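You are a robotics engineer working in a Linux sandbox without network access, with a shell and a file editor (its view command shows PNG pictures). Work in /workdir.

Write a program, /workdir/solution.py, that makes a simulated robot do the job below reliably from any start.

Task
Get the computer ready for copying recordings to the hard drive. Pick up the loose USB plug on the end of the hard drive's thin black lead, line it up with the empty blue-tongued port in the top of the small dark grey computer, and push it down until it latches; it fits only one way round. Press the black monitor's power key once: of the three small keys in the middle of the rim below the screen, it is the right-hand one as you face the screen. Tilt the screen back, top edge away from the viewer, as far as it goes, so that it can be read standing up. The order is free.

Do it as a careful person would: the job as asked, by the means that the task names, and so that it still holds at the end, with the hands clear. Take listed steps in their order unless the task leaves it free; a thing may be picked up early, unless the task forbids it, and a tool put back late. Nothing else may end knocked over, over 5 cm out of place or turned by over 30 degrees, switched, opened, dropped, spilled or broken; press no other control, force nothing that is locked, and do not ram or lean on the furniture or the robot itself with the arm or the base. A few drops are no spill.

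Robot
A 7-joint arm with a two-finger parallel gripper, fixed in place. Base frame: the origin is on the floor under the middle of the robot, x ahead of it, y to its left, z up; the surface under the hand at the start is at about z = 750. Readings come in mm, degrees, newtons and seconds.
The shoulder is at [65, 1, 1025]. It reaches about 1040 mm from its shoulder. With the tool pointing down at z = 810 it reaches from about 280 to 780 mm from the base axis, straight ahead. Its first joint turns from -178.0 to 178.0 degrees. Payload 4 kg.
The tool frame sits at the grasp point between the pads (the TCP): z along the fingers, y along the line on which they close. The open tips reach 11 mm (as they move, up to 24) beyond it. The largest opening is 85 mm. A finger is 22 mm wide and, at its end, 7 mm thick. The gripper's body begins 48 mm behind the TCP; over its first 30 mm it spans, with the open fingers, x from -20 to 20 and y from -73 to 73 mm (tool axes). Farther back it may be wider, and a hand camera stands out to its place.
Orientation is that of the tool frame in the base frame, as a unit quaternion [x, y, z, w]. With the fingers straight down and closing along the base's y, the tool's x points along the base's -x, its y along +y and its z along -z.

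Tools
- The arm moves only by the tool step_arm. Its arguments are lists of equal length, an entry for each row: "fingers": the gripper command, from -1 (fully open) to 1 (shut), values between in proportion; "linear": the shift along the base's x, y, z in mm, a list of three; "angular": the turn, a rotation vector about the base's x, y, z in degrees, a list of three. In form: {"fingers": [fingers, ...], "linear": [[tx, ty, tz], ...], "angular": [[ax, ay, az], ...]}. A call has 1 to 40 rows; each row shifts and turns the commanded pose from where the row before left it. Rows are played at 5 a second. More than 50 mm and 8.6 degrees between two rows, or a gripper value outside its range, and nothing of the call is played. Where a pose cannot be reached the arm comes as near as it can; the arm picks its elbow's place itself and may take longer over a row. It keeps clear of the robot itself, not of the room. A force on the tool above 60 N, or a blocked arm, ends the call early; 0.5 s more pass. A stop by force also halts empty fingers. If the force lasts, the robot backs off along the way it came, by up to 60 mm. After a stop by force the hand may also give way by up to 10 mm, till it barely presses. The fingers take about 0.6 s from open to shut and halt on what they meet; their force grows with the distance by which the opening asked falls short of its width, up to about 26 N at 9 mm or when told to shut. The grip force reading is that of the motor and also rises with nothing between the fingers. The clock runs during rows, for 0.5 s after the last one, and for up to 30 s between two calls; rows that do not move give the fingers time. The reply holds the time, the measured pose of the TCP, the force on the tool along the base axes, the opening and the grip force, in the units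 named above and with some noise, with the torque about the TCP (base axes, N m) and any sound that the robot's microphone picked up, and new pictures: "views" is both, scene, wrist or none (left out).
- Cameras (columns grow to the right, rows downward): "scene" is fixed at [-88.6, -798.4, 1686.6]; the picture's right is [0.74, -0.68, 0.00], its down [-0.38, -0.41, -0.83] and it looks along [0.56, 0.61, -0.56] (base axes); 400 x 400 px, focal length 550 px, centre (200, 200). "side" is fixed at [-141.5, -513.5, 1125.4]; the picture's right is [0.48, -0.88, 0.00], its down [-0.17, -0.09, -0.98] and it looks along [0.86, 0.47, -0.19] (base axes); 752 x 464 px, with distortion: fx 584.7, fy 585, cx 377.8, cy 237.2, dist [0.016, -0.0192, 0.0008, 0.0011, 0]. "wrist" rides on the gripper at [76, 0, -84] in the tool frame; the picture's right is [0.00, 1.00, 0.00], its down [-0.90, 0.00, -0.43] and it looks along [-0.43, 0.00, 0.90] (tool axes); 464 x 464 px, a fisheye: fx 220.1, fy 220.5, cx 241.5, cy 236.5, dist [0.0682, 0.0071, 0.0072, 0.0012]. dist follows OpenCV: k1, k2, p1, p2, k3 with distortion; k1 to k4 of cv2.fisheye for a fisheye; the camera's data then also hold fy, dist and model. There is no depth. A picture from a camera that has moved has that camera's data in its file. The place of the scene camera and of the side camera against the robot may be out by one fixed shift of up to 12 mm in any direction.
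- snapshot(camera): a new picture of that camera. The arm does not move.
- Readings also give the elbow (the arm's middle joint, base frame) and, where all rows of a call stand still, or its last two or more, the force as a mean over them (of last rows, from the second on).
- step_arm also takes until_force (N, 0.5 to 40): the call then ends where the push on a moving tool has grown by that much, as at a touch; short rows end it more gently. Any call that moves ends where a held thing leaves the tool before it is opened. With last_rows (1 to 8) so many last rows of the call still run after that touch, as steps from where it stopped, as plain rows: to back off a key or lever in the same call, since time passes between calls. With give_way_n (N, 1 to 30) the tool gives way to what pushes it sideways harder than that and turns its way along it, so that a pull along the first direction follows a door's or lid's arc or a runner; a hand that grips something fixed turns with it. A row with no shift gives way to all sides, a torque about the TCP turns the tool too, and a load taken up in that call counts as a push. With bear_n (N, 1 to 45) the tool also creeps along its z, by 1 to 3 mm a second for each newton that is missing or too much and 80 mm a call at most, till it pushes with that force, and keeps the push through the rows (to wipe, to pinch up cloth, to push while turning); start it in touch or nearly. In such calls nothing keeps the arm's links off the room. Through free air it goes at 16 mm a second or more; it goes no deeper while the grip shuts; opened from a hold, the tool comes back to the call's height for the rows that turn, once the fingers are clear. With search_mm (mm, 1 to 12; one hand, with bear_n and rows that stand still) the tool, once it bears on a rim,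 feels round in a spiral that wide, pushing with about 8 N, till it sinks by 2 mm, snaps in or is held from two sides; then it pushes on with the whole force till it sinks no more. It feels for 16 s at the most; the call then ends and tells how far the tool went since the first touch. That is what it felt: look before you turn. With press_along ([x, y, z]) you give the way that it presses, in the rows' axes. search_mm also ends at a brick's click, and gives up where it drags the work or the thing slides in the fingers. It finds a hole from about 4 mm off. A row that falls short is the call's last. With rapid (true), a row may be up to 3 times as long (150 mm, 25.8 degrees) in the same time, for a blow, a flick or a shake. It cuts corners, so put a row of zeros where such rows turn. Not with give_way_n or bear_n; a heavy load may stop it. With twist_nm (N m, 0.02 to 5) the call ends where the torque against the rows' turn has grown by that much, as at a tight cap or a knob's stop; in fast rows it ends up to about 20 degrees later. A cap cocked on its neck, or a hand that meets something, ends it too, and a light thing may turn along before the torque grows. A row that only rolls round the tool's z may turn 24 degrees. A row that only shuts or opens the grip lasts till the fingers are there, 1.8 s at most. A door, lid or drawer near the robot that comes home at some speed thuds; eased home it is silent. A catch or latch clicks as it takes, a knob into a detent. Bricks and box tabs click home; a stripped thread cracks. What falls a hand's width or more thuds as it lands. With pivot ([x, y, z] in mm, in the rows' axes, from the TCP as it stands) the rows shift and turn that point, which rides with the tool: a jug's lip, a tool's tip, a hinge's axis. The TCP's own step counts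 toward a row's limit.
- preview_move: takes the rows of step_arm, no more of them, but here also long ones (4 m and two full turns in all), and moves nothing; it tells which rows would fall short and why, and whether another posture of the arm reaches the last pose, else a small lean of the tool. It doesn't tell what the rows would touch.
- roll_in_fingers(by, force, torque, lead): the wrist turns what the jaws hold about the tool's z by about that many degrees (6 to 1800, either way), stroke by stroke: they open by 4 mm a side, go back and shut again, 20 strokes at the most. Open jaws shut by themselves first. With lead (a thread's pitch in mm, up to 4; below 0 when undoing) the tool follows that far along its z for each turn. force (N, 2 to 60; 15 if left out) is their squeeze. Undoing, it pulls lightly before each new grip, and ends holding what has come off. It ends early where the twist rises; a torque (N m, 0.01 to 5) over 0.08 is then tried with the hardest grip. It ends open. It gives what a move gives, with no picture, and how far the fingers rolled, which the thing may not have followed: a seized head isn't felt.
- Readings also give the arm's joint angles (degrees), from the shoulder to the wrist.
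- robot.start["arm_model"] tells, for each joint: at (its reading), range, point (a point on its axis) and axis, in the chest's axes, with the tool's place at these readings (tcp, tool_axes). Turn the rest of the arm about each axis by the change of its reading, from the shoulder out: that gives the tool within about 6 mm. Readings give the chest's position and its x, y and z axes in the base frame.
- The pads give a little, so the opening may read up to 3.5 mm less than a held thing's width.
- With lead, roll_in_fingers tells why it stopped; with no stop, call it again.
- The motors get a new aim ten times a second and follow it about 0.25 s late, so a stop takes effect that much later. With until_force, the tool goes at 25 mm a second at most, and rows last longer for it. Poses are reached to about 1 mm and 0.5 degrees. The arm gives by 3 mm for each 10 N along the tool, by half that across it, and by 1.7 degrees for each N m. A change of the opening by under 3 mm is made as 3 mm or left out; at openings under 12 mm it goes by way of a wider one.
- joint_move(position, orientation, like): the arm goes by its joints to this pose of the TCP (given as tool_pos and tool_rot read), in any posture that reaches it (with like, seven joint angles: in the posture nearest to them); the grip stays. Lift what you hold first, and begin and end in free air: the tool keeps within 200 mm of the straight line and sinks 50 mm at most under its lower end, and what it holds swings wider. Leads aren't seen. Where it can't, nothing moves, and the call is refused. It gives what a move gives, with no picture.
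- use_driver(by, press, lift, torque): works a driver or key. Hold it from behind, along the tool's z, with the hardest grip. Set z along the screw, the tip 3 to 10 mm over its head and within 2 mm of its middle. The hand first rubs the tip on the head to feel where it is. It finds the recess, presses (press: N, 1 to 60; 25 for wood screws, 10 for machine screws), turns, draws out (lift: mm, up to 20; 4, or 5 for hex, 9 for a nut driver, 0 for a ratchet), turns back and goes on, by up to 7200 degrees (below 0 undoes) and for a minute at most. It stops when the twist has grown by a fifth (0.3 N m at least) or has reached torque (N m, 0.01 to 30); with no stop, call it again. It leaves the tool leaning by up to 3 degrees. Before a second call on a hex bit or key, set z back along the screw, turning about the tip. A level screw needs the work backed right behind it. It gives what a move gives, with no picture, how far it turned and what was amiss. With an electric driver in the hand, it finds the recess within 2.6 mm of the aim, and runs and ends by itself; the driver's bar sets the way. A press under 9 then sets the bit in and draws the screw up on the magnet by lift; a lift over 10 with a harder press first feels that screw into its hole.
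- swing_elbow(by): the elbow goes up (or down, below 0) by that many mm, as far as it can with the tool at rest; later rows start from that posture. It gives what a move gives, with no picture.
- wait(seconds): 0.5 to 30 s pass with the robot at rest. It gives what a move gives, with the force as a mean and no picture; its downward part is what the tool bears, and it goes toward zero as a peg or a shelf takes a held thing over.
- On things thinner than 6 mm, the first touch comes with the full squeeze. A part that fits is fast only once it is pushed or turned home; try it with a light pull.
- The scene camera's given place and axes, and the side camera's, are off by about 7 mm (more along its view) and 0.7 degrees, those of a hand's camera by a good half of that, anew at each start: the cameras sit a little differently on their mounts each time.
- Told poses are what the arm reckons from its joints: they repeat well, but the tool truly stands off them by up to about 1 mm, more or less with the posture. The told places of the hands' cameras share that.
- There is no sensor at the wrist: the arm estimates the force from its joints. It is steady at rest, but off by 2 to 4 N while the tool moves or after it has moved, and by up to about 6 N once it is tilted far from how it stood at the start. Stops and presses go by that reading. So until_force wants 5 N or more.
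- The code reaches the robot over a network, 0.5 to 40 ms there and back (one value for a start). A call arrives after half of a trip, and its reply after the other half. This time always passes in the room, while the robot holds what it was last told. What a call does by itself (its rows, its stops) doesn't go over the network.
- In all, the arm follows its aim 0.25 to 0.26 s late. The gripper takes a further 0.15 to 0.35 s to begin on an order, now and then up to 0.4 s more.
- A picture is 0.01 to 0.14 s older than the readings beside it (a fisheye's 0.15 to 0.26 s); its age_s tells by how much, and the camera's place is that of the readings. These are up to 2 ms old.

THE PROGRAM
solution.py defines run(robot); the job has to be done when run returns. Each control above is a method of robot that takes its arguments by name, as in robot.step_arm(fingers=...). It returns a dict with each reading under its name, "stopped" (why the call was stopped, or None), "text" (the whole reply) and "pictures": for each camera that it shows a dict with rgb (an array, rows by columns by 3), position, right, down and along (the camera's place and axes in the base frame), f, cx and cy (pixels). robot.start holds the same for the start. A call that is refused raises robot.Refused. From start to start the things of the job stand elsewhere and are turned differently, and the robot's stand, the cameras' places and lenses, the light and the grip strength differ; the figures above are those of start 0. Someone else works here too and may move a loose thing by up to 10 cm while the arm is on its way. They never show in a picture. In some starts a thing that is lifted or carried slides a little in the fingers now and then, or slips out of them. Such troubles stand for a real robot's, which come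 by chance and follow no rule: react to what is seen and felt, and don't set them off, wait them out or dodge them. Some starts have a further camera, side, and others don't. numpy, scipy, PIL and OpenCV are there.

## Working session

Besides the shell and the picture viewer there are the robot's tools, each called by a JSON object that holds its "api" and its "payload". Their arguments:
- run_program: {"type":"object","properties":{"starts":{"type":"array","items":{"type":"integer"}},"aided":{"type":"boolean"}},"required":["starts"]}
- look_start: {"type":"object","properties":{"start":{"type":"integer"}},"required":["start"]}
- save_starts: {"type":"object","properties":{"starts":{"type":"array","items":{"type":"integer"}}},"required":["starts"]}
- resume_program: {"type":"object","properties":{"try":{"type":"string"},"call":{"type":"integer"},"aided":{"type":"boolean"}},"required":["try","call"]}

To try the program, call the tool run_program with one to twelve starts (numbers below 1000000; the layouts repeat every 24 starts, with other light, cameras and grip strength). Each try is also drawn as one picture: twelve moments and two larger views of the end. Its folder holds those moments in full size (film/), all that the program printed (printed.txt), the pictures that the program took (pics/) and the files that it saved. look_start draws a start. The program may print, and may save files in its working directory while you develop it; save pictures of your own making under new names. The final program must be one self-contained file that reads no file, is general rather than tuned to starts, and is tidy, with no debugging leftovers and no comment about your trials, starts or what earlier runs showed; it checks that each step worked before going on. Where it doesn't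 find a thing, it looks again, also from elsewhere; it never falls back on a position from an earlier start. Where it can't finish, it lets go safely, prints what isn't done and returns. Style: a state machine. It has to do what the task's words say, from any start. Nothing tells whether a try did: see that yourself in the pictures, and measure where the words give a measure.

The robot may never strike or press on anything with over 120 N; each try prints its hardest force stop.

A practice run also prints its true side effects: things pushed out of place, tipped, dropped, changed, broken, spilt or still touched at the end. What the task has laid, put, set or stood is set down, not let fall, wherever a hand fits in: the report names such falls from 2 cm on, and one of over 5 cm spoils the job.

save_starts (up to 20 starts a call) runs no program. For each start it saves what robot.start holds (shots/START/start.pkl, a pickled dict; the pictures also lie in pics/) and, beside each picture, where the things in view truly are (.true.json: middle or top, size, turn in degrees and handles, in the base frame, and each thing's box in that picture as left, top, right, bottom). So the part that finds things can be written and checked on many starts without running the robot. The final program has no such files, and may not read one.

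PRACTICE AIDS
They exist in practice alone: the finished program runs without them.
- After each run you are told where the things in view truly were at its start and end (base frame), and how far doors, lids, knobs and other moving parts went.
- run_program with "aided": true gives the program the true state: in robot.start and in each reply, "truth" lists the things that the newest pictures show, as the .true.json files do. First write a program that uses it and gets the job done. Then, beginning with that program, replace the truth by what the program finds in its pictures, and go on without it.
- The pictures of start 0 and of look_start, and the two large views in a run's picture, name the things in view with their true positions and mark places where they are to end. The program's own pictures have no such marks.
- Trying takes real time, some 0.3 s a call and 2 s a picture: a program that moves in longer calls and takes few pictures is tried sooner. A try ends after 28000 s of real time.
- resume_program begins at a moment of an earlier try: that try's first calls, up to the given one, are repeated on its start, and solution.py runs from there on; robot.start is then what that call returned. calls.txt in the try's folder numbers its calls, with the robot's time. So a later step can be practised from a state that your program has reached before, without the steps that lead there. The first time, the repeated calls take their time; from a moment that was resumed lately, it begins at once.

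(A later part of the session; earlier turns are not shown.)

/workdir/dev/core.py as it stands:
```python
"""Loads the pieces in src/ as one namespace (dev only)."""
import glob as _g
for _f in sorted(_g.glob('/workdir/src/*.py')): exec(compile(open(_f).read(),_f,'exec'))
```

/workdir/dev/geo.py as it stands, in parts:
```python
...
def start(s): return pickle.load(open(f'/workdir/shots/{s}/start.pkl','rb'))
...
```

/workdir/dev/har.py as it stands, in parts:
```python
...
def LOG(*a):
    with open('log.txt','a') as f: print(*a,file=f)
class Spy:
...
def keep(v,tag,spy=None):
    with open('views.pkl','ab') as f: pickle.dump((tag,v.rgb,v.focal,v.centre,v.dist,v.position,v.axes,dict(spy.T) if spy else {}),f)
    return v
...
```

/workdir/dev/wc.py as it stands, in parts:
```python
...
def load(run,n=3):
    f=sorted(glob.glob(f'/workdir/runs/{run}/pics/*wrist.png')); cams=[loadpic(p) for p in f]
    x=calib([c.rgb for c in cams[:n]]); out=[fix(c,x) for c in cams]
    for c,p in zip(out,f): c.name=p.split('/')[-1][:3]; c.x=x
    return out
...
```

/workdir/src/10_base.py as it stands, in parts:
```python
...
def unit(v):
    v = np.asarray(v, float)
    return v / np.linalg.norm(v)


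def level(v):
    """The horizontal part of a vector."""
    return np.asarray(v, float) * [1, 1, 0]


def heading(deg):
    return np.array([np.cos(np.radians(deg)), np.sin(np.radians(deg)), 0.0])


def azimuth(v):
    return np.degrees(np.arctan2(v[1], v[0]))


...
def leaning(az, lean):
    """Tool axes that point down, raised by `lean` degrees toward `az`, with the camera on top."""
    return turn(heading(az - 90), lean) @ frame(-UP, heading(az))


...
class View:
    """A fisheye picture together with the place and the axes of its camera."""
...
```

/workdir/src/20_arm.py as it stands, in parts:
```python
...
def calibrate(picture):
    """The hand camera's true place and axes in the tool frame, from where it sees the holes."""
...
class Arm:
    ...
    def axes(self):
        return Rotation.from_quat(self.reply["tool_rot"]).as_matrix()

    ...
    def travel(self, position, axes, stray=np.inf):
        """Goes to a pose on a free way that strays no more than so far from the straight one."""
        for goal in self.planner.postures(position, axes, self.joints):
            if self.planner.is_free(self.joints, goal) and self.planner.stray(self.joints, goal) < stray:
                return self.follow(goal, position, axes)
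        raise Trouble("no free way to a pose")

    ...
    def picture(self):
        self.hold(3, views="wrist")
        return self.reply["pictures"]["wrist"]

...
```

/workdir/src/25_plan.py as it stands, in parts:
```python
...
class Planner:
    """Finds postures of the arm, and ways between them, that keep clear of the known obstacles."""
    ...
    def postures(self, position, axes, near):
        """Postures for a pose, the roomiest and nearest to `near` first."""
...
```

View /workdir/view/a.png

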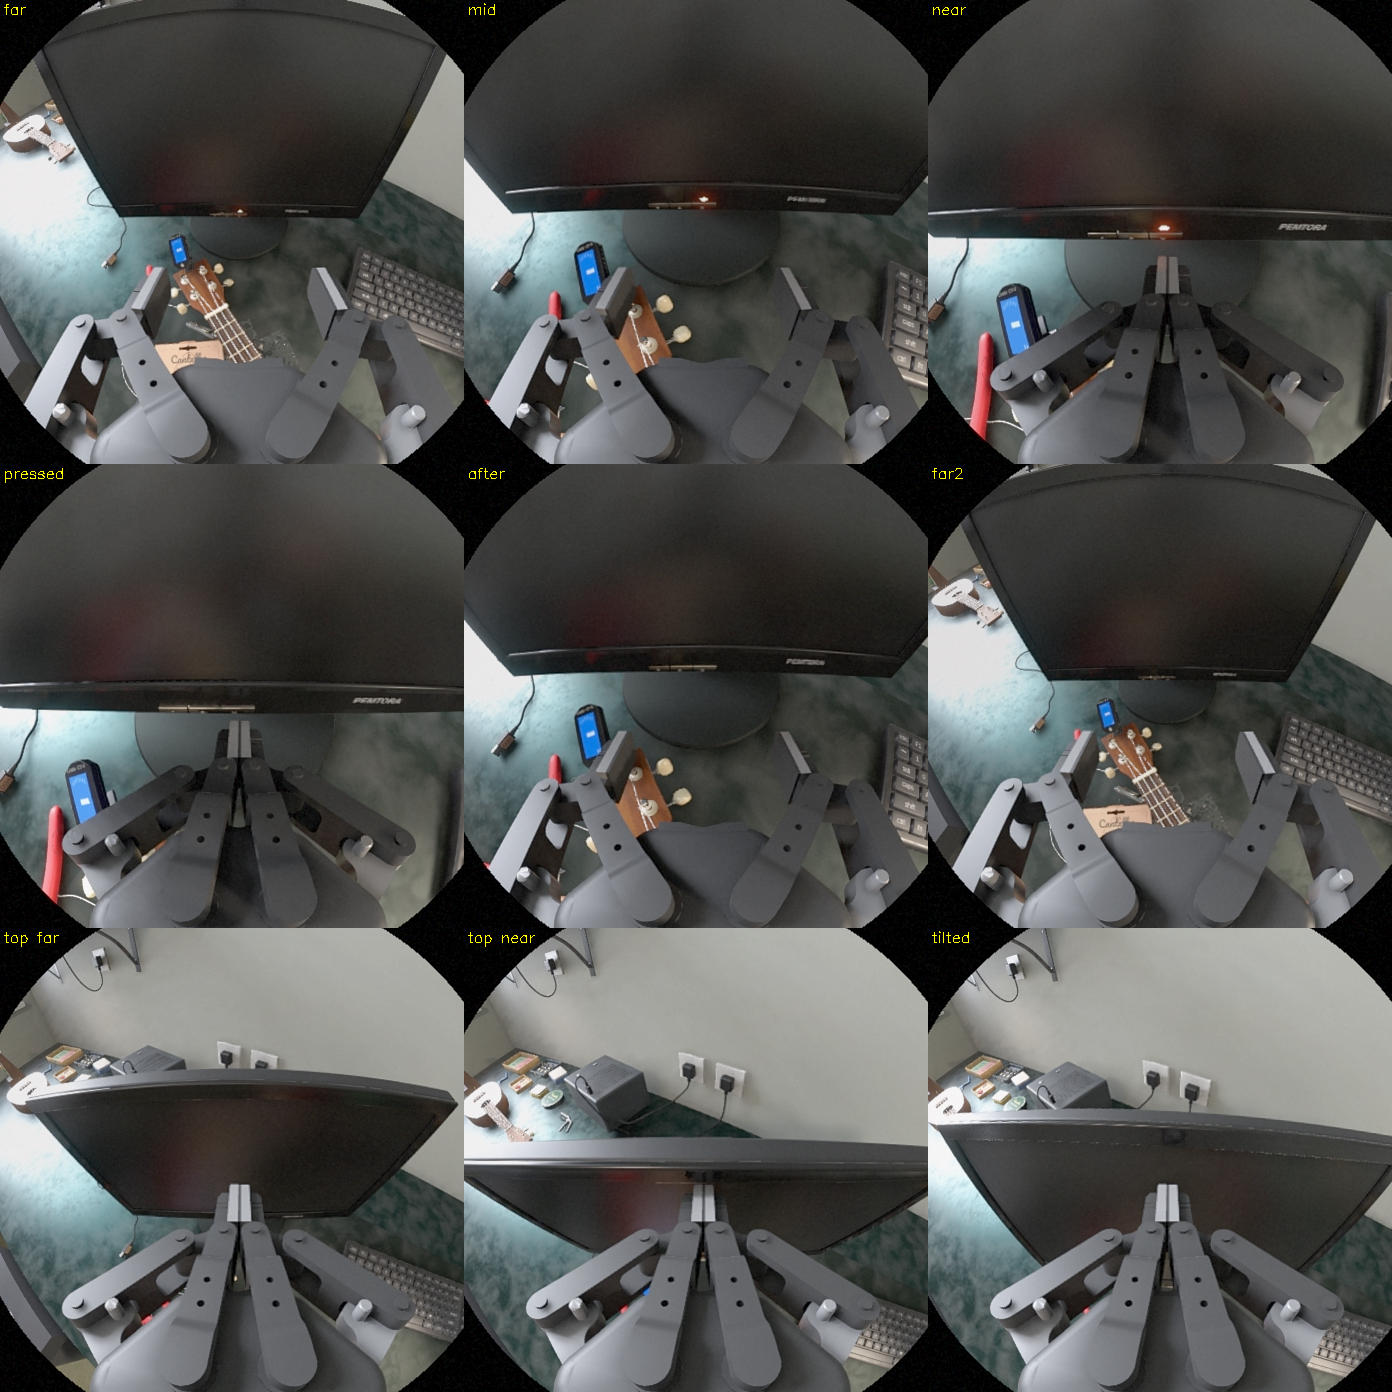

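```bash
cd /workdir
cat > solution.py <<'EOF'
import sys; sys.path.insert(0,'/workdir/dev')
from har import *
from core import *
DOWN=[0,0,-1]
def run(robot):
    robot=Spy(robot); a=Arm(robot); T=robot.T
    def look(tag): return keep(a.look(),tag,robot)
    p=a.position; p[2]=1240; a.go(p); pic=a.picture(); a.mount=calibrate(pic); pickle.dump(a.mount,open('mount.pkl','wb')); pickle.dump(robot.start,open('start.pkl','wb'))
    keep(View(pic,a.position+a.axes@a.mount[0],a.axes@a.mount[1]),'cal',robot)
    sc=robot.start['pictures']['scene']; p,d=np.array(sc['position']),np.array(sc['along']); A=azimuth(p+d*(850-p[2])/d[2]); LOG('A',A)
    for off in (35,0,-35):
        a.travel(420*heading(A+off)+1240*UP,leaning(A+off,50)); look(f'survey{off}')
    ms=T['monitor screen']; na=azimuth(np.cross(UP,ms['axis'])); n=heading(na); mc=np.array(ms['centre']); cc=T['small computer']; c=np.array(cc['centre'])
    a.planner.obstacles={'m':Box(mc+12*n-30*UP,na,[40,446,366]),'c':Box(c,cc['yaw'],[170,220,130])}
    key=level(mc)-4*n+21*heading(na-90)+820*UP; R=leaning(na,60); E=np.array([11,0,24.5])
    a.travel(key-200*n+170*UP,R); look('front')
    a.go(key-70*n+30*UP-R@E,R); look('keys'); a.go(key-200*n+170*UP,R)
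    B=(azimuth(mc)+azimuth(c))/2
    for rad,off in ((300,-35),(300,0),(300,35),(480,35)):
        try: a.travel(rad*heading(B+off)+930*UP,leaning(B+off,20)); look(f'scan{rad}_{off}')
        except Trouble as e: LOG('SKIP',rad,off,e)
    ex=heading(cc['yaw']); ey=heading(cc['yaw']+90); port=c+65*UP-25*ex-69.5*ey; h=max([-ex,ey],key=lambda v:v@port)
    d=unit(level(c)); a.travel(c+215*UP-170*d,leaning(azimuth(d),55)); look('top')
    Rv=leaning(azimuth(h),60); a.travel(port+45*UP-20*h,Rv); look('port')
EOF
```

```text
(no output)
```

{"api": "run_program", "payload": {"starts": [96,98,100,101,105,108,113,114,116,118,119,115], "aided": true}}

```text
start 96: the program crashed; ended at 15 s after 8 calls; force stops 0; side effects: none; picture: runs/030_start96/film.png
truly, at the start (base frame, mm): hard drive plug middle [442.0, -159.0, 757.0], turned 33.0 degrees; small computer middle [878.0, 175.0, 815.0], turned 172.0 degrees; monitor power key middle [621.0, -348.0, 820.0], slid to -0.0 (shut 0.0, open 1.0); monitor screen middle [636.0, -334.0, 962.0], turned to 0.0 degrees (shut -15.0, open 4.0); tuner display middle [516.0, -295.0, 800.0], turned to -0.0 degrees (shut -150.0, open 150.0); tuner power button middle [500.0, -312.0, 795.0], slid to -0.0 (shut 0.0, open 1.0); mahogany ukulele g string tuning peg middle [445.0, -348.0, 776.0], turned to -0.0 degrees (shut 0.0, open 360.0); pliers handle middle [433.0, -278.0, 758.0], turned to -0.0 degrees (shut 0.0, open 62.0); mahogany ukulele c string tuning peg middle [460.0, -318.0, 768.0], turned to -0.0 degrees (shut 0.0, open 360.0); side cutting pliers middle [353.0, -279.0, 757.0], turned -90.0 degrees; clip tuner middle [513.0, -304.0, 774.0], turned -26.0 degrees; monitor dimmer key middle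 [599.0, -312.0, 820.0], slid to -0.0 (shut 0.0, open 1.0); medium white string offcut middle [422.0, -297.0, 752.0]; monitor brighter key middle [610.0, -330.0, 820.0], slid to -0.0 (shut 0.0, open 1.0); nail clipper lever middle [437.0, -393.0, 768.0], turned to -0.0 degrees (shut 0.0, open 28.0); long white string offcut middle [314.0, -342.0, 754.0]
truly, at the end (base frame, mm): hard drive plug middle [442.0, -159.0, 757.0], turned 33.0 degrees; small computer middle [878.0, 175.0, 815.0], turned 172.0 degrees; monitor power key middle [621.0, -348.0, 820.0], slid to -0.0 (shut 0.0, open 1.0); monitor screen middle [636.0, -334.0, 962.0], turned to 0.0 degrees (shut -15.0, open 4.0)
truly, parts that move: monitor power key slides from 0 (shut) to 1 (open) mm: -0 at the start, -0 to -0 on the way, -0 at the end; monitor screen turns from -15 (shut) to 4 (open) degrees: 0 at the start, 0 to 0 on the way, 0 at the end; tuner display turns from -150 (shut) to 150 (open) degrees: -0 at the start, -0 to -0 on the way, -0 at the end; tuner power button slides from 0 (shut) to 1 (open) mm: -0 at the start, -0 to -0 on the way, -0 at the end; mahogany ukulele g string tuning peg turns from 0 (shut) to 360 (open) degrees: -0 at the start, -0 to -0 on the way, -0 at the end; pliers handle turns from 0 (shut) to 62 (open) degrees: -0 at the start, -0 to -0 on the way, -0 at the end; mahogany ukulele c string tuning peg turns from 0 (shut) to 360 (open) degrees: -0 at the start, -0 to -0 on the way, -0 at the end; monitor dimmer key slides from 0 (shut) to 1 (open) mm: -0 at the start, -0 to -0 on the way, -0 at the end
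Traceback (most recent call last):
  File "solution.py", line 12, in run
    a.travel(420*heading(A+off)+1240*UP,leaning(A+off,50)); look(f'survey{off}')
    ~~~~~~~~^^^^^^^^^^^^^^^^^^^^^^^^^^^^^^^^^^^^^^^^^^^^^^
  File "/workdir/src/20_arm.py", line 124, in travel
    return self.follow(goal, position, axes)
           ~~~~~~~~~~~^^^^^^^^^^^^^^^^^^^^^^
  File "/workdir/src/20_arm.py", line 113, in follow
    self.reply = self.robot.joint_move(
                 ~~~~~~~~~~~~~~~~~~~~~^
  File "/workdir/dev/har.py", line 12, in g
    l=f(**a)
Refused: it found no way there; nothing moved

start 98: the program crashed; ended at 16 s after 9 calls; force stops 0; side effects: none; picture: runs/030_start98/film.png
truly, at the start (base frame, mm): hard drive plug middle [442.0, -159.0, 757.0], turned 33.0 degrees; small computer middle [887.0, 132.0, 815.0], turned -98.0 degrees; monitor power key middle [621.0, -348.0, 820.0], slid to -0.0 (shut 0.0, open 1.0); monitor screen middle [636.0, -334.0, 962.0], turned to 0.0 degrees (shut -15.0, open 4.0); tuner display middle [516.0, -295.0, 800.0], turned to -0.0 degrees (shut -150.0, open 150.0); monitor dimmer key middle [599.0, -312.0, 820.0], slid to -0.0 (shut 0.0, open 1.0); pliers handle middle [433.0, -278.0, 758.0], turned to -0.0 degrees (shut 0.0, open 62.0); clip tuner middle [513.0, -304.0, 774.0], turned -26.0 degrees; mahogany ukulele c string tuning peg middle [460.0, -318.0, 768.0], turned to -0.0 degrees (shut 0.0, open 360.0); monitor brighter key middle [610.0, -330.0, 820.0], slid to -0.0 (shut 0.0, open 1.0); side cutting pliers middle [352.0, -279.0, 757.0], turned -90.0 degrees; medium white string offcut middle [422.0, -297.0, 752.0]; mahogany ukulele g string tuning peg middle [445.0, -349.0, 776.0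], turned to -0.0 degrees (shut 0.0, open 360.0); hard drive lead middle [540.0, -27.0, 753.0]; monitor middle [660.0, -320.0, 844.0], turned -59.0 degrees; mahogany ukulele a string tuning peg middle [521.0, -386.0, 776.0], turned to -0.0 degrees (shut 0.0, open 360.0)
truly, at the end (base frame, mm): hard drive plug middle [442.0, -159.0, 757.0], turned 33.0 degrees; small computer middle [887.0, 132.0, 815.0], turned -98.0 degrees; monitor power key middle [621.0, -348.0, 820.0], slid to -0.0 (shut 0.0, open 1.0); monitor screen middle [636.0, -334.0, 962.0], turned to 0.0 degrees (shut -15.0, open 4.0)
truly, parts that move: monitor power key slides from 0 (shut) to 1 (open) mm: -0 at the start, -0 to -0 on the way, -0 at the end; monitor screen turns from -15 (shut) to 4 (open) degrees: 0 at the start, 0 to 0 on the way, 0 at the end; tuner display turns from -150 (shut) to 150 (open) degrees: -0 at the start, -0 to -0 on the way, -0 at the end; monitor dimmer key slides from 0 (shut) to 1 (open) mm: -0 at the start, -0 to -0 on the way, -0 at the end; pliers handle turns from 0 (shut) to 62 (open) degrees: -0 at the start, -0 to -0 on the way, -0 at the end; mahogany ukulele c string tuning peg turns from 0 (shut) to 360 (open) degrees: -0 at the start, -0 to -0 on the way, -0 at the end; monitor brighter key slides from 0 (shut) to 1 (open) mm: -0 at the start, -0 to -0 on the way, -0 at the end; mahogany ukulele g string tuning peg turns from 0 (shut) to 360 (open) degrees: -0 at the start, -0 to -0 on the way, -0 at the end
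Traceback (most recent call last):
  File "solution.py", line 12, in run
    a.travel(420*heading(A+off)+1240*UP,leaning(A+off,50)); look(f'survey{off}')
    ~~~~~~~~^^^^^^^^^^^^^^^^^^^^^^^^^^^^^^^^^^^^^^^^^^^^^^
  File "/workdir/src/20_arm.py", line 124, in travel
    return self.follow(goal, position, axes)
           ~~~~~~~~~~~^^^^^^^^^^^^^^^^^^^^^^
  File "/workdir/src/20_arm.py", line 113, in follow
    self.reply = self.robot.joint_move(
                 ~~~~~~~~~~~~~~~~~~~~~^
  File "/workdir/dev/har.py", line 12, in g
    l=f(**a)
Refused: it found no way there; nothing moved

start 100: the program crashed; ended at 14 s after 8 calls; force stops 0; side effects: none; picture: runs/030_start100/film.png
truly, at the start (base frame, mm): hard drive plug middle [442.0, -159.0, 757.0], turned 33.0 degrees; small computer middle [896.0, 142.0, 815.0], turned 166.0 degrees; monitor power key middle [621.0, -348.0, 820.0], slid to -0.0 (shut 0.0, open 1.0); monitor screen middle [636.0, -334.0, 962.0], turned to 0.0 degrees (shut -15.0, open 4.0); long white string offcut middle [314.0, -342.0, 754.0]; side cutting pliers middle [352.0, -279.0, 757.0], turned -90.0 degrees; medium white string offcut middle [336.0, -358.0, 756.0]; torn plain string sleeve middle [298.0, -419.0, 752.0], its own corners [[246.0, -384.0, 752.0], [258.0, -467.0, 752.0], [340.0, -471.0, 752.0], [343.0, -364.0, 752.0]], 100% lying open; thin old black string middle [337.0, -438.0, 757.0]; opened string packet middle [366.0, -414.0, 755.0], turned -52.0 degrees; mahogany ukulele g string tuning peg middle [445.0, -349.0, 776.0], turned to -0.0 degrees (shut 0.0, open 360.0); felt pick middle [251.0, -479.0, 754.0], turned -90.0 degrees; peach-dot string sleeve middle [338.0, -448.0, 752.0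], its own corners [[284.0, -407.0, 752.0], [299.0, -504.0, 752.0], [394.0, -490.0, 752.0], [376.0, -390.0, 752.0]], 100% lying open; string packet flap middle [407.0, -382.0, 756.0], turned to 0.0 degrees (shut 0.0, open 88.0); medium white string offcut middle [422.0, -297.0, 752.0]; pliers handle middle [433.0, -278.0, 758.0], turned to -0.0 degrees (shut 0.0, open 62.0)
truly, at the end (base frame, mm): hard drive plug middle [442.0, -159.0, 757.0], turned 33.0 degrees; small computer middle [896.0, 142.0, 815.0], turned 166.0 degrees; monitor power key middle [621.0, -348.0, 820.0], slid to -0.0 (shut 0.0, open 1.0); monitor screen middle [636.0, -334.0, 962.0], turned to 0.0 degrees (shut -15.0, open 4.0)
truly, parts that move: monitor power key slides from 0 (shut) to 1 (open) mm: -0 at the start, -0 to -0 on the way, -0 at the end; monitor screen turns from -15 (shut) to 4 (open) degrees: 0 at the start, 0 to 0 on the way, 0 at the end; mahogany ukulele g string tuning peg turns from 0 (shut) to 360 (open) degrees: -0 at the start, -0 to -0 on the way, -0 at the end; string packet flap turns from 0 (shut) to 88 (open) degrees: 0 at the start, 0 to 0 on the way, 0 at the end; pliers handle turns from 0 (shut) to 62 (open) degrees: -0 at the start, -0 to -0 on the way, -0 at the end
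Traceback (most recent call last):
  File "solution.py", line 12, in run
    a.travel(420*heading(A+off)+1240*UP,leaning(A+off,50)); look(f'survey{off}')
    ~~~~~~~~^^^^^^^^^^^^^^^^^^^^^^^^^^^^^^^^^^^^^^^^^^^^^^
  File "/workdir/src/20_arm.py", line 124, in travel
    return self.follow(goal, position, axes)
           ~~~~~~~~~~~^^^^^^^^^^^^^^^^^^^^^^
  File "/workdir/src/20_arm.py", line 113, in follow
    self.reply = self.robot.joint_move(
                 ~~~~~~~~~~~~~~~~~~~~~^
  File "/workdir/dev/har.py", line 12, in g
    l=f(**a)
Refused: it found no way there; nothing moved

start 101: the program crashed; ended at 16 s after 8 calls; force stops 0; side effects: none; picture: runs/030_start101/film.png
truly, at the start (base frame, mm): hard drive plug middle [442.0, -209.0, 757.0], turned 33.0 degrees; small computer middle [851.0, 60.0, 815.0], turned 178.0 degrees; monitor power key middle [621.0, -398.0, 820.0], slid to -0.0 (shut 0.0, open 1.0); monitor screen middle [636.0, -384.0, 962.0], turned to 0.0 degrees (shut -15.0, open 4.0); tuner display middle [516.0, -345.0, 800.0], turned to -0.0 degrees (shut -150.0, open 150.0); mahogany ukulele g string tuning peg middle [445.0, -398.0, 776.0], turned to -0.0 degrees (shut 0.0, open 360.0); mahogany ukulele c string tuning peg middle [460.0, -368.0, 768.0], turned to -0.0 degrees (shut 0.0, open 360.0); pliers handle middle [433.0, -328.0, 758.0], turned to -0.0 degrees (shut 0.0, open 62.0); clip tuner middle [513.0, -354.0, 774.0], turned -26.0 degrees; side cutting pliers middle [353.0, -329.0, 757.0], turned -90.0 degrees; monitor dimmer key middle [599.0, -362.0, 820.0], slid to -0.0 (shut 0.0, open 1.0); medium white string offcut middle [422.0, -347.0, 752.0]; nail clipper lever middle [437.0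, -443.0, 768.0], turned to -0.0 degrees (shut 0.0, open 28.0); monitor brighter key middle [610.0, -380.0, 820.0], slid to -0.0 (shut 0.0, open 1.0); medium white string offcut middle [336.0, -408.0, 756.0]; string packet flap middle [407.0, -432.0, 756.0], turned to 0.0 degrees (shut 0.0, open 88.0)
truly, at the end (base frame, mm): hard drive plug middle [442.0, -209.0, 757.0], turned 33.0 degrees; small computer middle [851.0, 60.0, 815.0], turned 178.0 degrees; monitor power key middle [621.0, -398.0, 820.0], slid to -0.0 (shut 0.0, open 1.0); monitor screen middle [636.0, -384.0, 962.0], turned to 0.0 degrees (shut -15.0, open 4.0)
truly, parts that move: monitor power key slides from 0 (shut) to 1 (open) mm: -0 at the start, -0 to -0 on the way, -0 at the end; monitor screen turns from -15 (shut) to 4 (open) degrees: 0 at the start, 0 to 0 on the way, 0 at the end; tuner display turns from -150 (shut) to 150 (open) degrees: -0 at the start, -0 to -0 on the way, -0 at the end; mahogany ukulele g string tuning peg turns from 0 (shut) to 360 (open) degrees: -0 at the start, -0 to -0 on the way, -0 at the end; mahogany ukulele c string tuning peg turns from 0 (shut) to 360 (open) degrees: -0 at the start, -0 to -0 on the way, -0 at the end; pliers handle turns from 0 (shut) to 62 (open) degrees: -0 at the start, -0 to -0 on the way, -0 at the end; monitor dimmer key slides from 0 (shut) to 1 (open) mm: -0 at the start, -0 to -0 on the way, -0 at the end; nail clipper lever turns from 0 (shut) to 28 (open) degrees: -0 at the start, -0 to -0 on the way, -0 at the end
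Traceback (most recent call last):
  File "solution.py", line 12, in run
    a.travel(420*heading(A+off)+1240*UP,leaning(A+off,50)); look(f'survey{off}')
    ~~~~~~~~^^^^^^^^^^^^^^^^^^^^^^^^^^^^^^^^^^^^^^^^^^^^^^
  File "/workdir/src/20_arm.py", line 124, in travel
    return self.follow(goal, position, axes)
           ~~~~~~~~~~~^^^^^^^^^^^^^^^^^^^^^^
  File "/workdir/src/20_arm.py", line 113, in follow
    self.reply = self.robot.joint_move(
                 ~~~~~~~~~~~~~~~~~~~~~^
  File "/workdir/dev/har.py", line 12, in g
    l=f(**a)
Refused: it found no way there; nothing moved

start 105: the program crashed; ended at 16 s after 9 calls; force stops 0; side effects: none; picture: runs/030_start105/film.png
truly, at the start (base frame, mm): hard drive plug middle [442.0, -159.0, 757.0], turned 33.0 degrees; small computer middle [886.0, 126.0, 815.0], turned -82.0 degrees; monitor power key middle [621.0, -348.0, 820.0], slid to -0.0 (shut 0.0, open 1.0); monitor screen middle [636.0, -334.0, 962.0], turned to 0.0 degrees (shut -15.0, open 4.0); tuner display middle [516.0, -295.0, 800.0], turned to -0.0 degrees (shut -150.0, open 150.0); monitor dimmer key middle [599.0, -312.0, 820.0], slid to -0.0 (shut 0.0, open 1.0); pliers handle middle [433.0, -278.0, 758.0], turned to -0.0 degrees (shut 0.0, open 62.0); clip tuner middle [513.0, -304.0, 774.0], turned -26.0 degrees; mahogany ukulele c string tuning peg middle [460.0, -318.0, 768.0], turned to -0.0 degrees (shut 0.0, open 360.0); side cutting pliers middle [352.0, -279.0, 757.0], turned -90.0 degrees; monitor brighter key middle [610.0, -330.0, 820.0], slid to -0.0 (shut 0.0, open 1.0); medium white string offcut middle [422.0, -297.0, 752.0]; mahogany ukulele g string tuning peg middle [445.0, -349.0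, 776.0], turned to -0.0 degrees (shut 0.0, open 360.0); hard drive lead middle [540.0, -27.0, 753.0]; mahogany ukulele a string tuning peg middle [521.0, -386.0, 776.0], turned to -0.0 degrees (shut 0.0, open 360.0); nail clipper lever middle [437.0, -393.0, 768.0], turned to -0.0 degrees (shut 0.0, open 28.0)
truly, at the end (base frame, mm): hard drive plug middle [442.0, -159.0, 757.0], turned 33.0 degrees; small computer middle [886.0, 126.0, 815.0], turned -82.0 degrees; monitor power key middle [621.0, -348.0, 820.0], slid to -0.0 (shut 0.0, open 1.0); monitor screen middle [636.0, -334.0, 962.0], turned to 0.0 degrees (shut -15.0, open 4.0)
truly, parts that move: monitor power key slides from 0 (shut) to 1 (open) mm: -0 at the start, -0 to -0 on the way, -0 at the end; monitor screen turns from -15 (shut) to 4 (open) degrees: 0 at the start, 0 to 0 on the way, 0 at the end; tuner display turns from -150 (shut) to 150 (open) degrees: -0 at the start, -0 to -0 on the way, -0 at the end; monitor dimmer key slides from 0 (shut) to 1 (open) mm: -0 at the start, -0 to -0 on the way, -0 at the end; pliers handle turns from 0 (shut) to 62 (open) degrees: -0 at the start, -0 to -0 on the way, -0 at the end; mahogany ukulele c string tuning peg turns from 0 (shut) to 360 (open) degrees: -0 at the start, -0 to -0 on the way, -0 at the end; monitor brighter key slides from 0 (shut) to 1 (open) mm: -0 at the start, -0 to -0 on the way, -0 at the end; mahogany ukulele g string tuning peg turns from 0 (shut) to 360 (open) degrees: -0 at the start, -0 to -0 on the way, -0 at the end
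Traceback (most recent call last):
  File "solution.py", line 12, in run
    a.travel(420*heading(A+off)+1240*UP,leaning(A+off,50)); look(f'survey{off}')
    ~~~~~~~~^^^^^^^^^^^^^^^^^^^^^^^^^^^^^^^^^^^^^^^^^^^^^^
  File "/workdir/src/20_arm.py", line 124, in travel
    return self.follow(goal, position, axes)
           ~~~~~~~~~~~^^^^^^^^^^^^^^^^^^^^^^
  File "/workdir/src/20_arm.py", line 113, in follow
    self.reply = self.robot.joint_move(
                 ~~~~~~~~~~~~~~~~~~~~~^
  File "/workdir/dev/har.py", line 12, in g
    l=f(**a)
Refused: it found no way there; nothing moved

start 108: the program crashed; ended at 12 s after 7 calls; force stops 0; side effects: none; picture: runs/030_start108/film.png
truly, at the start (base frame, mm): hard drive plug middle [236.0, -460.0, 757.0], turned -12.0 degrees; small computer middle [670.0, -479.0, 815.0], turned -123.0 degrees; monitor screen middle [249.0, -721.0, 962.0], turned to 0.0 degrees (shut -15.0, open 4.0)
truly, at the end (base frame, mm): hard drive plug middle [236.0, -460.0, 757.0], turned -12.0 degrees; small computer middle [670.0, -479.0, 815.0], turned -123.0 degrees; monitor screen middle [249.0, -721.0, 962.0], turned to 0.0 degrees (shut -15.0, open 4.0)
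truly, parts that move: monitor screen turns from -15 (shut) to 4 (open) degrees: 0 at the start, 0 to 0 on the way, 0 at the end
Traceback (most recent call last):
  File "solution.py", line 12, in run
    a.travel(420*heading(A+off)+1240*UP,leaning(A+off,50)); look(f'survey{off}')
    ~~~~~~~~^^^^^^^^^^^^^^^^^^^^^^^^^^^^^^^^^^^^^^^^^^^^^^
  File "/workdir/src/20_arm.py", line 124, in travel
    return self.follow(goal, position, axes)
           ~~~~~~~~~~~^^^^^^^^^^^^^^^^^^^^^^
  File "/workdir/src/20_arm.py", line 113, in follow
    self.reply = self.robot.joint_move(
                 ~~~~~~~~~~~~~~~~~~~~~^
  File "/workdir/dev/har.py", line 12, in g
    l=f(**a)
Refused: it found no way there; nothing moved

start 113: the program crashed; ended at 17 s after 9 calls; force stops 0; side effects: none; picture: runs/030_start113/film.png
truly, at the start (base frame, mm): hard drive plug middle [442.0, -159.0, 757.0], turned 33.0 degrees; small computer middle [898.0, 94.0, 815.0], turned -74.0 degrees; monitor screen middle [636.0, -334.0, 962.0], turned to 0.0 degrees (shut -15.0, open 4.0)
truly, at the end (base frame, mm): hard drive plug middle [442.0, -159.0, 757.0], turned 33.0 degrees; small computer middle [898.0, 94.0, 815.0], turned -74.0 degrees; monitor screen middle [636.0, -334.0, 962.0], turned to 0.0 degrees (shut -15.0, open 4.0)
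truly, parts that move: monitor screen turns from -15 (shut) to 4 (open) degrees: 0 at the start, 0 to 0 on the way, 0 at the end
Traceback (most recent call last):
  File "solution.py", line 12, in run
    a.travel(420*heading(A+off)+1240*UP,leaning(A+off,50)); look(f'survey{off}')
    ~~~~~~~~^^^^^^^^^^^^^^^^^^^^^^^^^^^^^^^^^^^^^^^^^^^^^^
  File "/workdir/src/20_arm.py", line 124, in travel
    return self.follow(goal, position, axes)
           ~~~~~~~~~~~^^^^^^^^^^^^^^^^^^^^^^
  File "/workdir/src/20_arm.py", line 113, in follow
    self.reply = self.robot.joint_move(
                 ~~~~~~~~~~~~~~~~~~~~~^
  File "/workdir/dev/har.py", line 12, in g
    l=f(**a)
Refused: it found no way there; nothing moved

start 114: the program crashed; ended at 39 s after 19 calls; force stops 0; side effects: none; picture: runs/030_start114/film.png
truly, at the start (base frame, mm): hard drive plug middle [442.0, 41.0, 757.0], turned 33.0 degrees; small computer middle [810.0, 333.0, 815.0], turned -92.0 degrees; monitor screen middle [636.0, -134.0, 962.0], turned to 0.0 degrees (shut -15.0, open 4.0)
truly, at the end (base frame, mm): hard drive plug middle [442.0, 41.0, 757.0], turned 33.0 degrees; small computer middle [810.0, 333.0, 815.0], turned -92.0 degrees; monitor power key middle [621.0, -148.0, 820.0], slid to -0.0 (shut 0.0, open 1.0); monitor screen middle [636.0, -134.0, 962.0], turned to 0.0 degrees (shut -15.0, open 4.0); medium white string offcut middle [336.0, -158.0, 756.0]; mahogany ukulele g string tuning peg middle [445.0, -148.0, 776.0], turned to -0.0 degrees (shut 0.0, open 360.0); long white string offcut middle [314.0, -142.0, 754.0]; opened string packet middle [366.0, -214.0, 755.0], turned -52.0 degrees; string packet flap middle [407.0, -182.0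, 756.0], turned to 0.0 degrees (shut 0.0, open 88.0); nail clipper lever middle [437.0, -193.0, 768.0], turned to -0.0 degrees (shut 0.0, open 28.0); thin old black string middle [337.0, -238.0, 757.0]; side cutting pliers middle [353.0, -79.0, 757.0], turned -90.0 degrees; torn plain string sleeve middle [298.0, -219.0, 752.0], its own corners [[246.0, -184.0, 752.0], [258.0, -267.0, 752.0], [340.0, -271.0, 752.0], [343.0, -164.0, 752.0]], 100% lying open; nail clipper middle [436.0, -187.0, 756.0], turned -80.0 degrees; mahogany ukulele c string tuning peg middle [460.0, -118.0, 768.0], turned to -0.0 degrees (shut 0.0, open 360.0); medium white string offcut middle [422.0, -97.0, 752.0]
truly, parts that move: monitor screen turns from -15 (shut) to 4 (open) degrees: 0 at the start, 0 to 0 on the way, 0 at the end; tuner display turns from -150 (shut) to 150 (open) degrees: -0 at the start, -0 to -0 on the way, -0 at the end; mahogany ukulele g string tuning peg turns from 0 (shut) to 360 (open) degrees: -0 at the start, -0 to -0 on the way, -0 at the end; mahogany ukulele c string tuning peg turns from 0 (shut) to 360 (open) degrees: -0 at the start, -0 to -0 on the way, -0 at the end; nail clipper lever turns from 0 (shut) to 28 (open) degrees: -0 at the start, -0 to -0 on the way, -0 at the end; mahogany ukulele a string tuning peg turns from 0 (shut) to 360 (open) degrees: -0 at the start, -0 to -0 on the way, -0 at the end; pliers handle turns from 0 (shut) to 62 (open) degrees: -0 at the start, -0 to -0 on the way, -0 at the end; mahogany ukulele e string tuning peg turns from 0 (shut) to 360 (open) degrees: -0 at the start, -0 to -0 on the way, -0 at the end
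Traceback (most recent call last):
  File "solution.py", line 20, in run
    try: a.travel(rad*heading(B+off)+930*UP,leaning(B+off,20)); look(f'scan{rad}_{off}')
         ~~~~~~~~^^^^^^^^^^^^^^^^^^^^^^^^^^^^^^^^^^^^^^^^^^^^^
  File "/workdir/src/20_arm.py", line 124, in travel
    return self.follow(goal, position, axes)
           ~~~~~~~~~~~^^^^^^^^^^^^^^^^^^^^^^
  File "/workdir/src/20_arm.py", line 113, in follow
    self.reply = self.robot.joint_move(
                 ~~~~~~~~~~~~~~~~~~~~~^
  File "/workdir/dev/har.py", line 12, in g
    l=f(**a)
Refused: it found no way there; nothing moved

start 116: the program crashed; ended at 15 s after 8 calls; force stops 0; side effects: none; picture: runs/030_start116/film.png
truly, at the start (base frame, mm): hard drive plug middle [442.0, -159.0, 757.0], turned 33.0 degrees; small computer middle [916.0, 160.0, 815.0], turned -165.0 degrees; monitor screen middle [636.0, -334.0, 962.0], turned to 0.0 degrees (shut -15.0, open 4.0); tuner display middle [516.0, -295.0, 800.0], turned to -0.0 degrees (shut -150.0, open 150.0); mahogany ukulele g string tuning peg middle [445.0, -348.0, 776.0], turned to -0.0 degrees (shut 0.0, open 360.0); side cutting pliers middle [353.0, -279.0, 757.0], turned -90.0 degrees; mahogany ukulele c string tuning peg middle [460.0, -318.0, 768.0], turned to -0.0 degrees (shut 0.0, open 360.0); pliers handle middle [433.0, -278.0, 758.0], turned to -0.0 degrees (shut 0.0, open 62.0); clip tuner middle [513.0, -304.0, 774.0], turned -26.0 degrees; medium white string offcut middle [422.0, -297.0, 752.0]; nail clipper lever middle [437.0, -393.0, 768.0], turned to -0.0 degrees (shut 0.0, open 28.0); long white string offcut middle [314.0, -342.0, 754.0]; string packet flap middle [407.0, -382.0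, 756.0], turned to 0.0 degrees (shut 0.0, open 88.0)
truly, at the end (base frame, mm): hard drive plug middle [442.0, -159.0, 757.0], turned 33.0 degrees; small computer middle [916.0, 160.0, 815.0], turned -165.0 degrees; monitor screen middle [636.0, -334.0, 962.0], turned to 0.0 degrees (shut -15.0, open 4.0)
truly, parts that move: monitor screen turns from -15 (shut) to 4 (open) degrees: 0 at the start, 0 to 0 on the way, 0 at the end; tuner display turns from -150 (shut) to 150 (open) degrees: -0 at the start, -0 to -0 on the way, -0 at the end; mahogany ukulele g string tuning peg turns from 0 (shut) to 360 (open) degrees: -0 at the start, -0 to -0 on the way, -0 at the end; mahogany ukulele c string tuning peg turns from 0 (shut) to 360 (open) degrees: -0 at the start, -0 to -0 on the way, -0 at the end; pliers handle turns from 0 (shut) to 62 (open) degrees: -0 at the start, -0 to -0 on the way, -0 at the end; nail clipper lever turns from 0 (shut) to 28 (open) degrees: -0 at the start, -0 to -0 on the way, -0 at the end; string packet flap turns from 0 (shut) to 88 (open) degrees: 0 at the start, 0 to 0 on the way, 0 at the end
Traceback (most recent call last):
  File "solution.py", line 12, in run
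    a.travel(420*heading(A+off)+1240*UP,leaning(A+off,50)); look(f'survey{off}')
    ~~~~~~~~^^^^^^^^^^^^^^^^^^^^^^^^^^^^^^^^^^^^^^^^^^^^^^
  File "/workdir/src/20_arm.py", line 124, in travel
    return self.follow(goal, position, axes)
           ~~~~~~~~~~~^^^^^^^^^^^^^^^^^^^^^^
  File "/workdir/src/20_arm.py", line 113, in follow
    self.reply = self.robot.joint_move(
                 ~~~~~~~~~~~~~~~~~~~~~^
  File "/workdir/dev/har.py", line 12, in g
    l=f(**a)
Refused: it found no way there; nothing moved

start 118: the program crashed; ended at 20 s after 10 calls; force stops 0; side effects: none; picture: runs/030_start118/film.png
truly, at the start (base frame, mm): hard drive plug middle [442.0, -159.0, 757.0], turned 33.0 degrees; small computer middle [775.0, 121.0, 815.0], turned -88.0 degrees; monitor power key middle [621.0, -348.0, 820.0], slid to -0.0 (shut 0.0, open 1.0); monitor screen middle [636.0, -334.0, 962.0], turned to 0.0 degrees (shut -15.0, open 4.0)
truly, at the end (base frame, mm): hard drive plug middle [442.0, -159.0, 757.0], turned 33.0 degrees; small computer middle [775.0, 121.0, 815.0], turned -88.0 degrees; monitor power key middle [621.0, -348.0, 820.0], slid to -0.0 (shut 0.0, open 1.0); monitor screen middle [636.0, -334.0, 962.0], turned to 0.0 degrees (shut -15.0, open 4.0)
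truly, parts that move: monitor power key slides from 0 (shut) to 1 (open) mm: -0 at the start, -0 to -0 on the way, -0 at the end; monitor screen turns from -15 (shut) to 4 (open) degrees: 0 at the start, 0 to 0 on the way, 0 at the end
Traceback (most recent call last):
  File "solution.py", line 12, in run
    a.travel(420*heading(A+off)+1240*UP,leaning(A+off,50)); look(f'survey{off}')
    ~~~~~~~~^^^^^^^^^^^^^^^^^^^^^^^^^^^^^^^^^^^^^^^^^^^^^^
  File "/workdir/src/20_arm.py", line 124, in travel
    return self.follow(goal, position, axes)
           ~~~~~~~~~~~^^^^^^^^^^^^^^^^^^^^^^
  File "/workdir/src/20_arm.py", line 113, in follow
    self.reply = self.robot.joint_move(
                 ~~~~~~~~~~~~~~~~~~~~~^
  File "/workdir/dev/har.py", line 12, in g
    l=f(**a)
Refused: it found no way there; nothing moved

start 119: the program crashed; ended at 10 s after 6 calls; force stops 0; side effects: none; picture: runs/030_start119/film.png
truly, at the start (base frame, mm): hard drive plug middle [200.0, -495.0, 757.0], turned -12.0 degrees; small computer middle [688.0, -568.0, 815.0], turned -141.0 degrees; monitor power key middle [193.0, -756.0, 820.0], slid to -0.0 (shut 0.0, open 1.0); monitor screen middle [214.0, -757.0, 962.0], turned to 0.0 degrees (shut -15.0, open 4.0)
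truly, at the end (base frame, mm): hard drive plug middle [200.0, -495.0, 757.0], turned -12.0 degrees; small computer middle [688.0, -568.0, 815.0], turned -141.0 degrees; monitor power key middle [193.0, -756.0, 820.0], slid to -0.0 (shut 0.0, open 1.0); monitor screen middle [214.0, -757.0, 962.0], turned to 0.0 degrees (shut -15.0, open 4.0)
truly, parts that move: monitor power key slides from 0 (shut) to 1 (open) mm: -0 at the start, -0 to -0 on the way, -0 at the end; monitor screen turns from -15 (shut) to 4 (open) degrees: 0 at the start, 0 to 0 on the way, 0 at the end
Traceback (most recent call last):
  File "solution.py", line 12, in run
    a.travel(420*heading(A+off)+1240*UP,leaning(A+off,50)); look(f'survey{off}')
    ~~~~~~~~^^^^^^^^^^^^^^^^^^^^^^^^^^^^^^^^^^^^^^^^^^^^^^
  File "/workdir/src/20_arm.py", line 124, in travel
    return self.follow(goal, position, axes)
           ~~~~~~~~~~~^^^^^^^^^^^^^^^^^^^^^^
  File "/workdir/src/20_arm.py", line 113, in follow
    self.reply = self.robot.joint_move(
                 ~~~~~~~~~~~~~~~~~~~~~^
  File "/workdir/dev/har.py", line 12, in g
    l=f(**a)
Refused: it found no way there; nothing moved

start 115: the program crashed; ended at 14 s after 8 calls; force stops 0; side effects: none; picture: runs/030_start115/film.png
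truly, at the start (base frame, mm): hard drive plug middle [442.0, -159.0, 757.0], turned 33.0 degrees; small computer middle [917.0, 131.0, 815.0], turned 172.0 degrees; monitor power key middle [621.0, -348.0, 820.0], slid to -0.0 (shut 0.0, open 1.0); monitor screen middle [636.0, -334.0, 962.0], turned to 0.0 degrees (shut -15.0, open 4.0); side cutting pliers middle [353.0, -279.0, 757.0], turned -90.0 degrees; long white string offcut middle [314.0, -342.0, 754.0]; medium white string offcut middle [336.0, -358.0, 756.0]; mahogany ukulele g string tuning peg middle [445.0, -348.0, 776.0], turned to -0.0 degrees (shut 0.0, open 360.0); pliers handle middle [433.0, -278.0, 758.0], turned to -0.0 degrees (shut 0.0, open 62.0); torn plain string sleeve middle [298.0, -419.0, 752.0], its own corners [[246.0, -384.0, 752.0], [258.0, -467.0, 752.0], [340.0, -471.0, 752.0], [343.0, -364.0, 752.0]], 100% lying open; medium white string offcut middle [422.0, -297.0, 752.0]; mahogany ukulele c string tuning peg middle [460.0, -318.0, 768.0], turned to -0.0 degrees (shut 0.0, open 360.0); opened string packet middle [366.0, -414.0, 755.0], turned -52.0 degrees; tuner display middle [516.0, -295.0, 800.0], turned to -0.0 degrees (shut -150.0, open 150.0); string packet flap middle [407.0, -382.0, 756.0], turned to 0.0 degrees (shut 0.0, open 88.0); thin old black string middle [337.0, -438.0, 757.0]
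truly, at the end (base frame, mm): hard drive plug middle [442.0, -159.0, 757.0], turned 33.0 degrees; small computer middle [917.0, 131.0, 815.0], turned 172.0 degrees; monitor power key middle [621.0, -348.0, 820.0], slid to -0.0 (shut 0.0, open 1.0); monitor screen middle [636.0, -334.0, 962.0], turned to 0.0 degrees (shut -15.0, open 4.0)
truly, parts that move: monitor power key slides from 0 (shut) to 1 (open) mm: -0 at the start, -0 to -0 on the way, -0 at the end; monitor screen turns from -15 (shut) to 4 (open) degrees: 0 at the start, 0 to 0 on the way, 0 at the end; mahogany ukulele g string tuning peg turns from 0 (shut) to 360 (open) degrees: -0 at the start, -0 to -0 on the way, -0 at the end; pliers handle turns from 0 (shut) to 62 (open) degrees: -0 at the start, -0 to -0 on the way, -0 at the end; mahogany ukulele c string tuning peg turns from 0 (shut) to 360 (open) degrees: -0 at the start, -0 to -0 on the way, -0 at the end; tuner display turns from -150 (shut) to 150 (open) degrees: -0 at the start, -0 to -0 on the way, -0 at the end; string packet flap turns from 0 (shut) to 88 (open) degrees: 0 at the start, 0 to 0 on the way, 0 at the end
Traceback (most recent call last):
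  File "solution.py", line 12, in run
    a.travel(420*heading(A+off)+1240*UP,leaning(A+off,50)); look(f'survey{off}')
    ~~~~~~~~^^^^^^^^^^^^^^^^^^^^^^^^^^^^^^^^^^^^^^^^^^^^^^
  File "/workdir/src/20_arm.py", line 124, in travel
    return self.follow(goal, position, axes)
           ~~~~~~~~~~~^^^^^^^^^^^^^^^^^^^^^^
  File "/workdir/src/20_arm.py", line 113, in follow
    self.reply = self.robot.joint_move(
                 ~~~~~~~~~~~~~~~~~~~~~^
  File "/workdir/dev/har.py", line 12, in g
    l=f(**a)
Refused: it found no way there; nothing moved
```

```bash
cd /workdir
cut -c1-150 runs/030_start96/log.txt | tail -5;  cut -c1-150 runs/030_start114/log.txt | tail -4; cat > dev/t4.py <<'EOF'
import sys; sys.path.insert(0,'/workdir/dev')
from har import *; from core import *
st=pickle.load(open('runs/030_start96/start.pkl','rb')); P=Planner(st); print(P.limits.T)
for az in (43.6,8.6,-26):
  for rad,z,l in ((420,1240,50),(480,1220,50)):
    ps=P.postures(rad*heading(az)+z*UP,leaning(az,l),np.zeros(7)); print(az,rad,[p.round().tolist() for p in ps[:2]])
EOF
python3 dev/t4.py; tail -3 runs/030_start96/calls.txt | cut -c1-300
```

```text
3 joint 6.3 [466.3, -19.0, 1235.2] F [-1.2, -3.2, -0.9] o 85.3 0.1 q [4, -3, 6, 79, 2, 81, -77]   
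4 joint 10.1 [351.2, 230.0, 1239.7] F [-0.9, -1.8, -0.3] o 85.3 0.2 q [44, -25, -1, 109, 12, 47, -16]   
5 step_ 11.2 [351.6, 230.4, 1239.9] F [-1.8, -2.3, -0.3] o 85.3 0.1 q [44, -25, -1, 109, 12, 47, -16]   PIC
6 joint 14.2 [420.0, -13.2, 1240.0] F [-1.2, 0.8, -0.8] o 85.3 0.1 q [-3, -27, 0, 110, -1, 47, 2]   
7 step_ 15.3 [420.1, -13.0, 1239.9] F [-1.1, 0.8, -0.8] o 85.3 0.1 q [-3, -27, 0, 110, -1, 47, 2]   PIC
15 step_ 33.0 [559.8, -203.0, 852.0] F [0.5, 0.7, 0.7] o 85.3 0.1 q [-57, 50, -7, 109, -82, 55, 155]   
16 step_ 34.1 [559.5, -203.3, 852.3] F [-0.5, 0.5, -0.3] o 85.3 0.0 q [-57, 50, -7, 109, -83, 55, 155]   PIC
17 step_ 35.6 [471.0, -256.1, 990.4] F [-1.2, 0.6, 0.9] o 85.3 0.0 q [-66, 32, -1, 106, -65, 71, 136]   
18 joint 39.2 [352.7, -157.0, 937.4] F [-0.5, 1.3, 1.1] o 85.3 0.0 q [-53, 10, 1, 126, -38, 49, 79]   
[[-175. -126. -175.    2. -175. -117. -175.]
 [ 175.  126.  175.  145.  175.  117.  175.]]
43.6 420 [[60.0, -23.0, 0.0, 108.0, 17.0, 48.0, -22.0], [60.0, -23.0, 0.0, 108.0, 17.0, 48.0, -22.0]]
43.6 480 [[55.0, -15.0, 0.0, 107.0, 14.0, 39.0, -18.0], [55.0, -15.0, 0.0, 107.0, 14.0, 39.0, -18.0]]
8.6 420 [[12.0, -27.0, 0.0, 110.0, 4.0, 47.0, -5.0], [12.0, -27.0, 0.0, 110.0, 4.0, 47.0, -5.0]]
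8.6 480 [[11.0, -18.0, 0.0, 109.0, 3.0, 39.0, -4.0], [11.0, -18.0, 0.0, 109.0, 3.0, 39.0, -4.0]]
-26 420 [[-38.0, -25.0, 0.0, 109.0, -13.0, 48.0, 16.0], [-38.0, -25.0, 0.0, 109.0, -13.0, 48.0, 16.0]]
-26 480 [[-34.0, -17.0, 0.0, 109.0, -10.0, 39.0, 13.0], [-34.0, -17.0, 0.0, 109.0, -10.0, 39.0, 13.0]]
5 11.2 s step_arm
6 14.2 s joint_move
7 15.3 s step_arm
```

```bash
cd /workdir && cat > solution.py <<'EOF'
import sys; sys.path.insert(0,'/workdir/dev')
from har import *
from core import *
def run(robot):
    robot=Spy(robot); a=Arm(robot)
    p=a.position; p[2]=1240; a.go(p)
    a.travel(420*heading(0)+1240*UP,leaning(0,50))
    for rad,az,z,l in ((420,-37,1240,50),(420,-25,1240,50),(480,-37,1240,50),(540,-37,1240,50),(420,-37,1240,30),(420,-37,1300,50),(420,-37,1240,50)):
        P=rad*heading(az)+z*UP; R=leaning(az,l)
        sp=np.degrees(Rotation.from_matrix(R@a.axes.T).as_rotvec())
        LOG('PREVIEW',rad,az,z,l,robot.preview_move(fingers=[-1],linear=[(P-a.position).tolist()],angular=[sp.tolist()])['text'][:300])
        try: a.travel(P,R); LOG('ok',a.reply['elbow'])
        except robot.Refused as e:
            LOG('REFUSED',e)
            try: a.reply=robot.joint_move(position=P.tolist(),orientation=Rotation.from_matrix(R).as_quat().tolist()); LOG('ok without like',a.reply['elbow'])
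            except robot.Refused as e: LOG('REFUSED too',e)
        a.travel(420*heading(0)+1240*UP,leaning(0,50))
EOF
```

```text
(no output)
```

{"api": "run_program", "payload": {"starts": [116], "aided": true}}

```text
start 116: the program ran to its end; ended at 39 s after 29 calls; force stops 0; side effects: none; picture: runs/031_start116/film.png
truly, at the start (base frame, mm): hard drive plug middle [442.0, -159.0, 757.0], turned 33.0 degrees; small computer middle [916.0, 160.0, 815.0], turned -165.0 degrees; monitor screen middle [636.0, -334.0, 962.0], turned to 0.0 degrees (shut -15.0, open 4.0); tuner display middle [516.0, -295.0, 800.0], turned to -0.0 degrees (shut -150.0, open 150.0); mahogany ukulele g string tuning peg middle [445.0, -348.0, 776.0], turned to -0.0 degrees (shut 0.0, open 360.0); side cutting pliers middle [353.0, -279.0, 757.0], turned -90.0 degrees; mahogany ukulele c string tuning peg middle [460.0, -318.0, 768.0], turned to -0.0 degrees (shut 0.0, open 360.0); pliers handle middle [433.0, -278.0, 758.0], turned to -0.0 degrees (shut 0.0, open 62.0); clip tuner middle [513.0, -304.0, 774.0], turned -26.0 degrees; medium white string offcut middle [422.0, -297.0, 752.0]; nail clipper lever middle [437.0, -393.0, 768.0], turned to -0.0 degrees (shut 0.0, open 28.0); long white string offcut middle [314.0, -342.0, 754.0]; string packet flap middle [407.0, -382.0, 756.0], turned to 0.0 degrees (shut 0.0, open 88.0)
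truly, at the end (base frame, mm): hard drive plug middle [442.0, -159.0, 757.0], turned 33.0 degrees; small computer middle [916.0, 160.0, 815.0], turned -165.0 degrees; monitor screen middle [636.0, -334.0, 962.0], turned to 0.0 degrees (shut -15.0, open 4.0)
truly, parts that move: monitor screen turns from -15 (shut) to 4 (open) degrees: 0 at the start, 0 to 0 on the way, 0 at the end; tuner display turns from -150 (shut) to 150 (open) degrees: -0 at the start, -0 to -0 on the way, -0 at the end; mahogany ukulele g string tuning peg turns from 0 (shut) to 360 (open) degrees: -0 at the start, -0 to -0 on the way, -0 at the end; mahogany ukulele c string tuning peg turns from 0 (shut) to 360 (open) degrees: -0 at the start, -0 to -0 on the way, -0 at the end; pliers handle turns from 0 (shut) to 62 (open) degrees: -0 at the start, -0 to -0 on the way, -0 at the end; nail clipper lever turns from 0 (shut) to 28 (open) degrees: -0 at the start, -0 to -0 on the way, -0 at the end; string packet flap turns from 0 (shut) to 88 (open) degrees: 0 at the start, 0 to 0 on the way, 0 at the end
```

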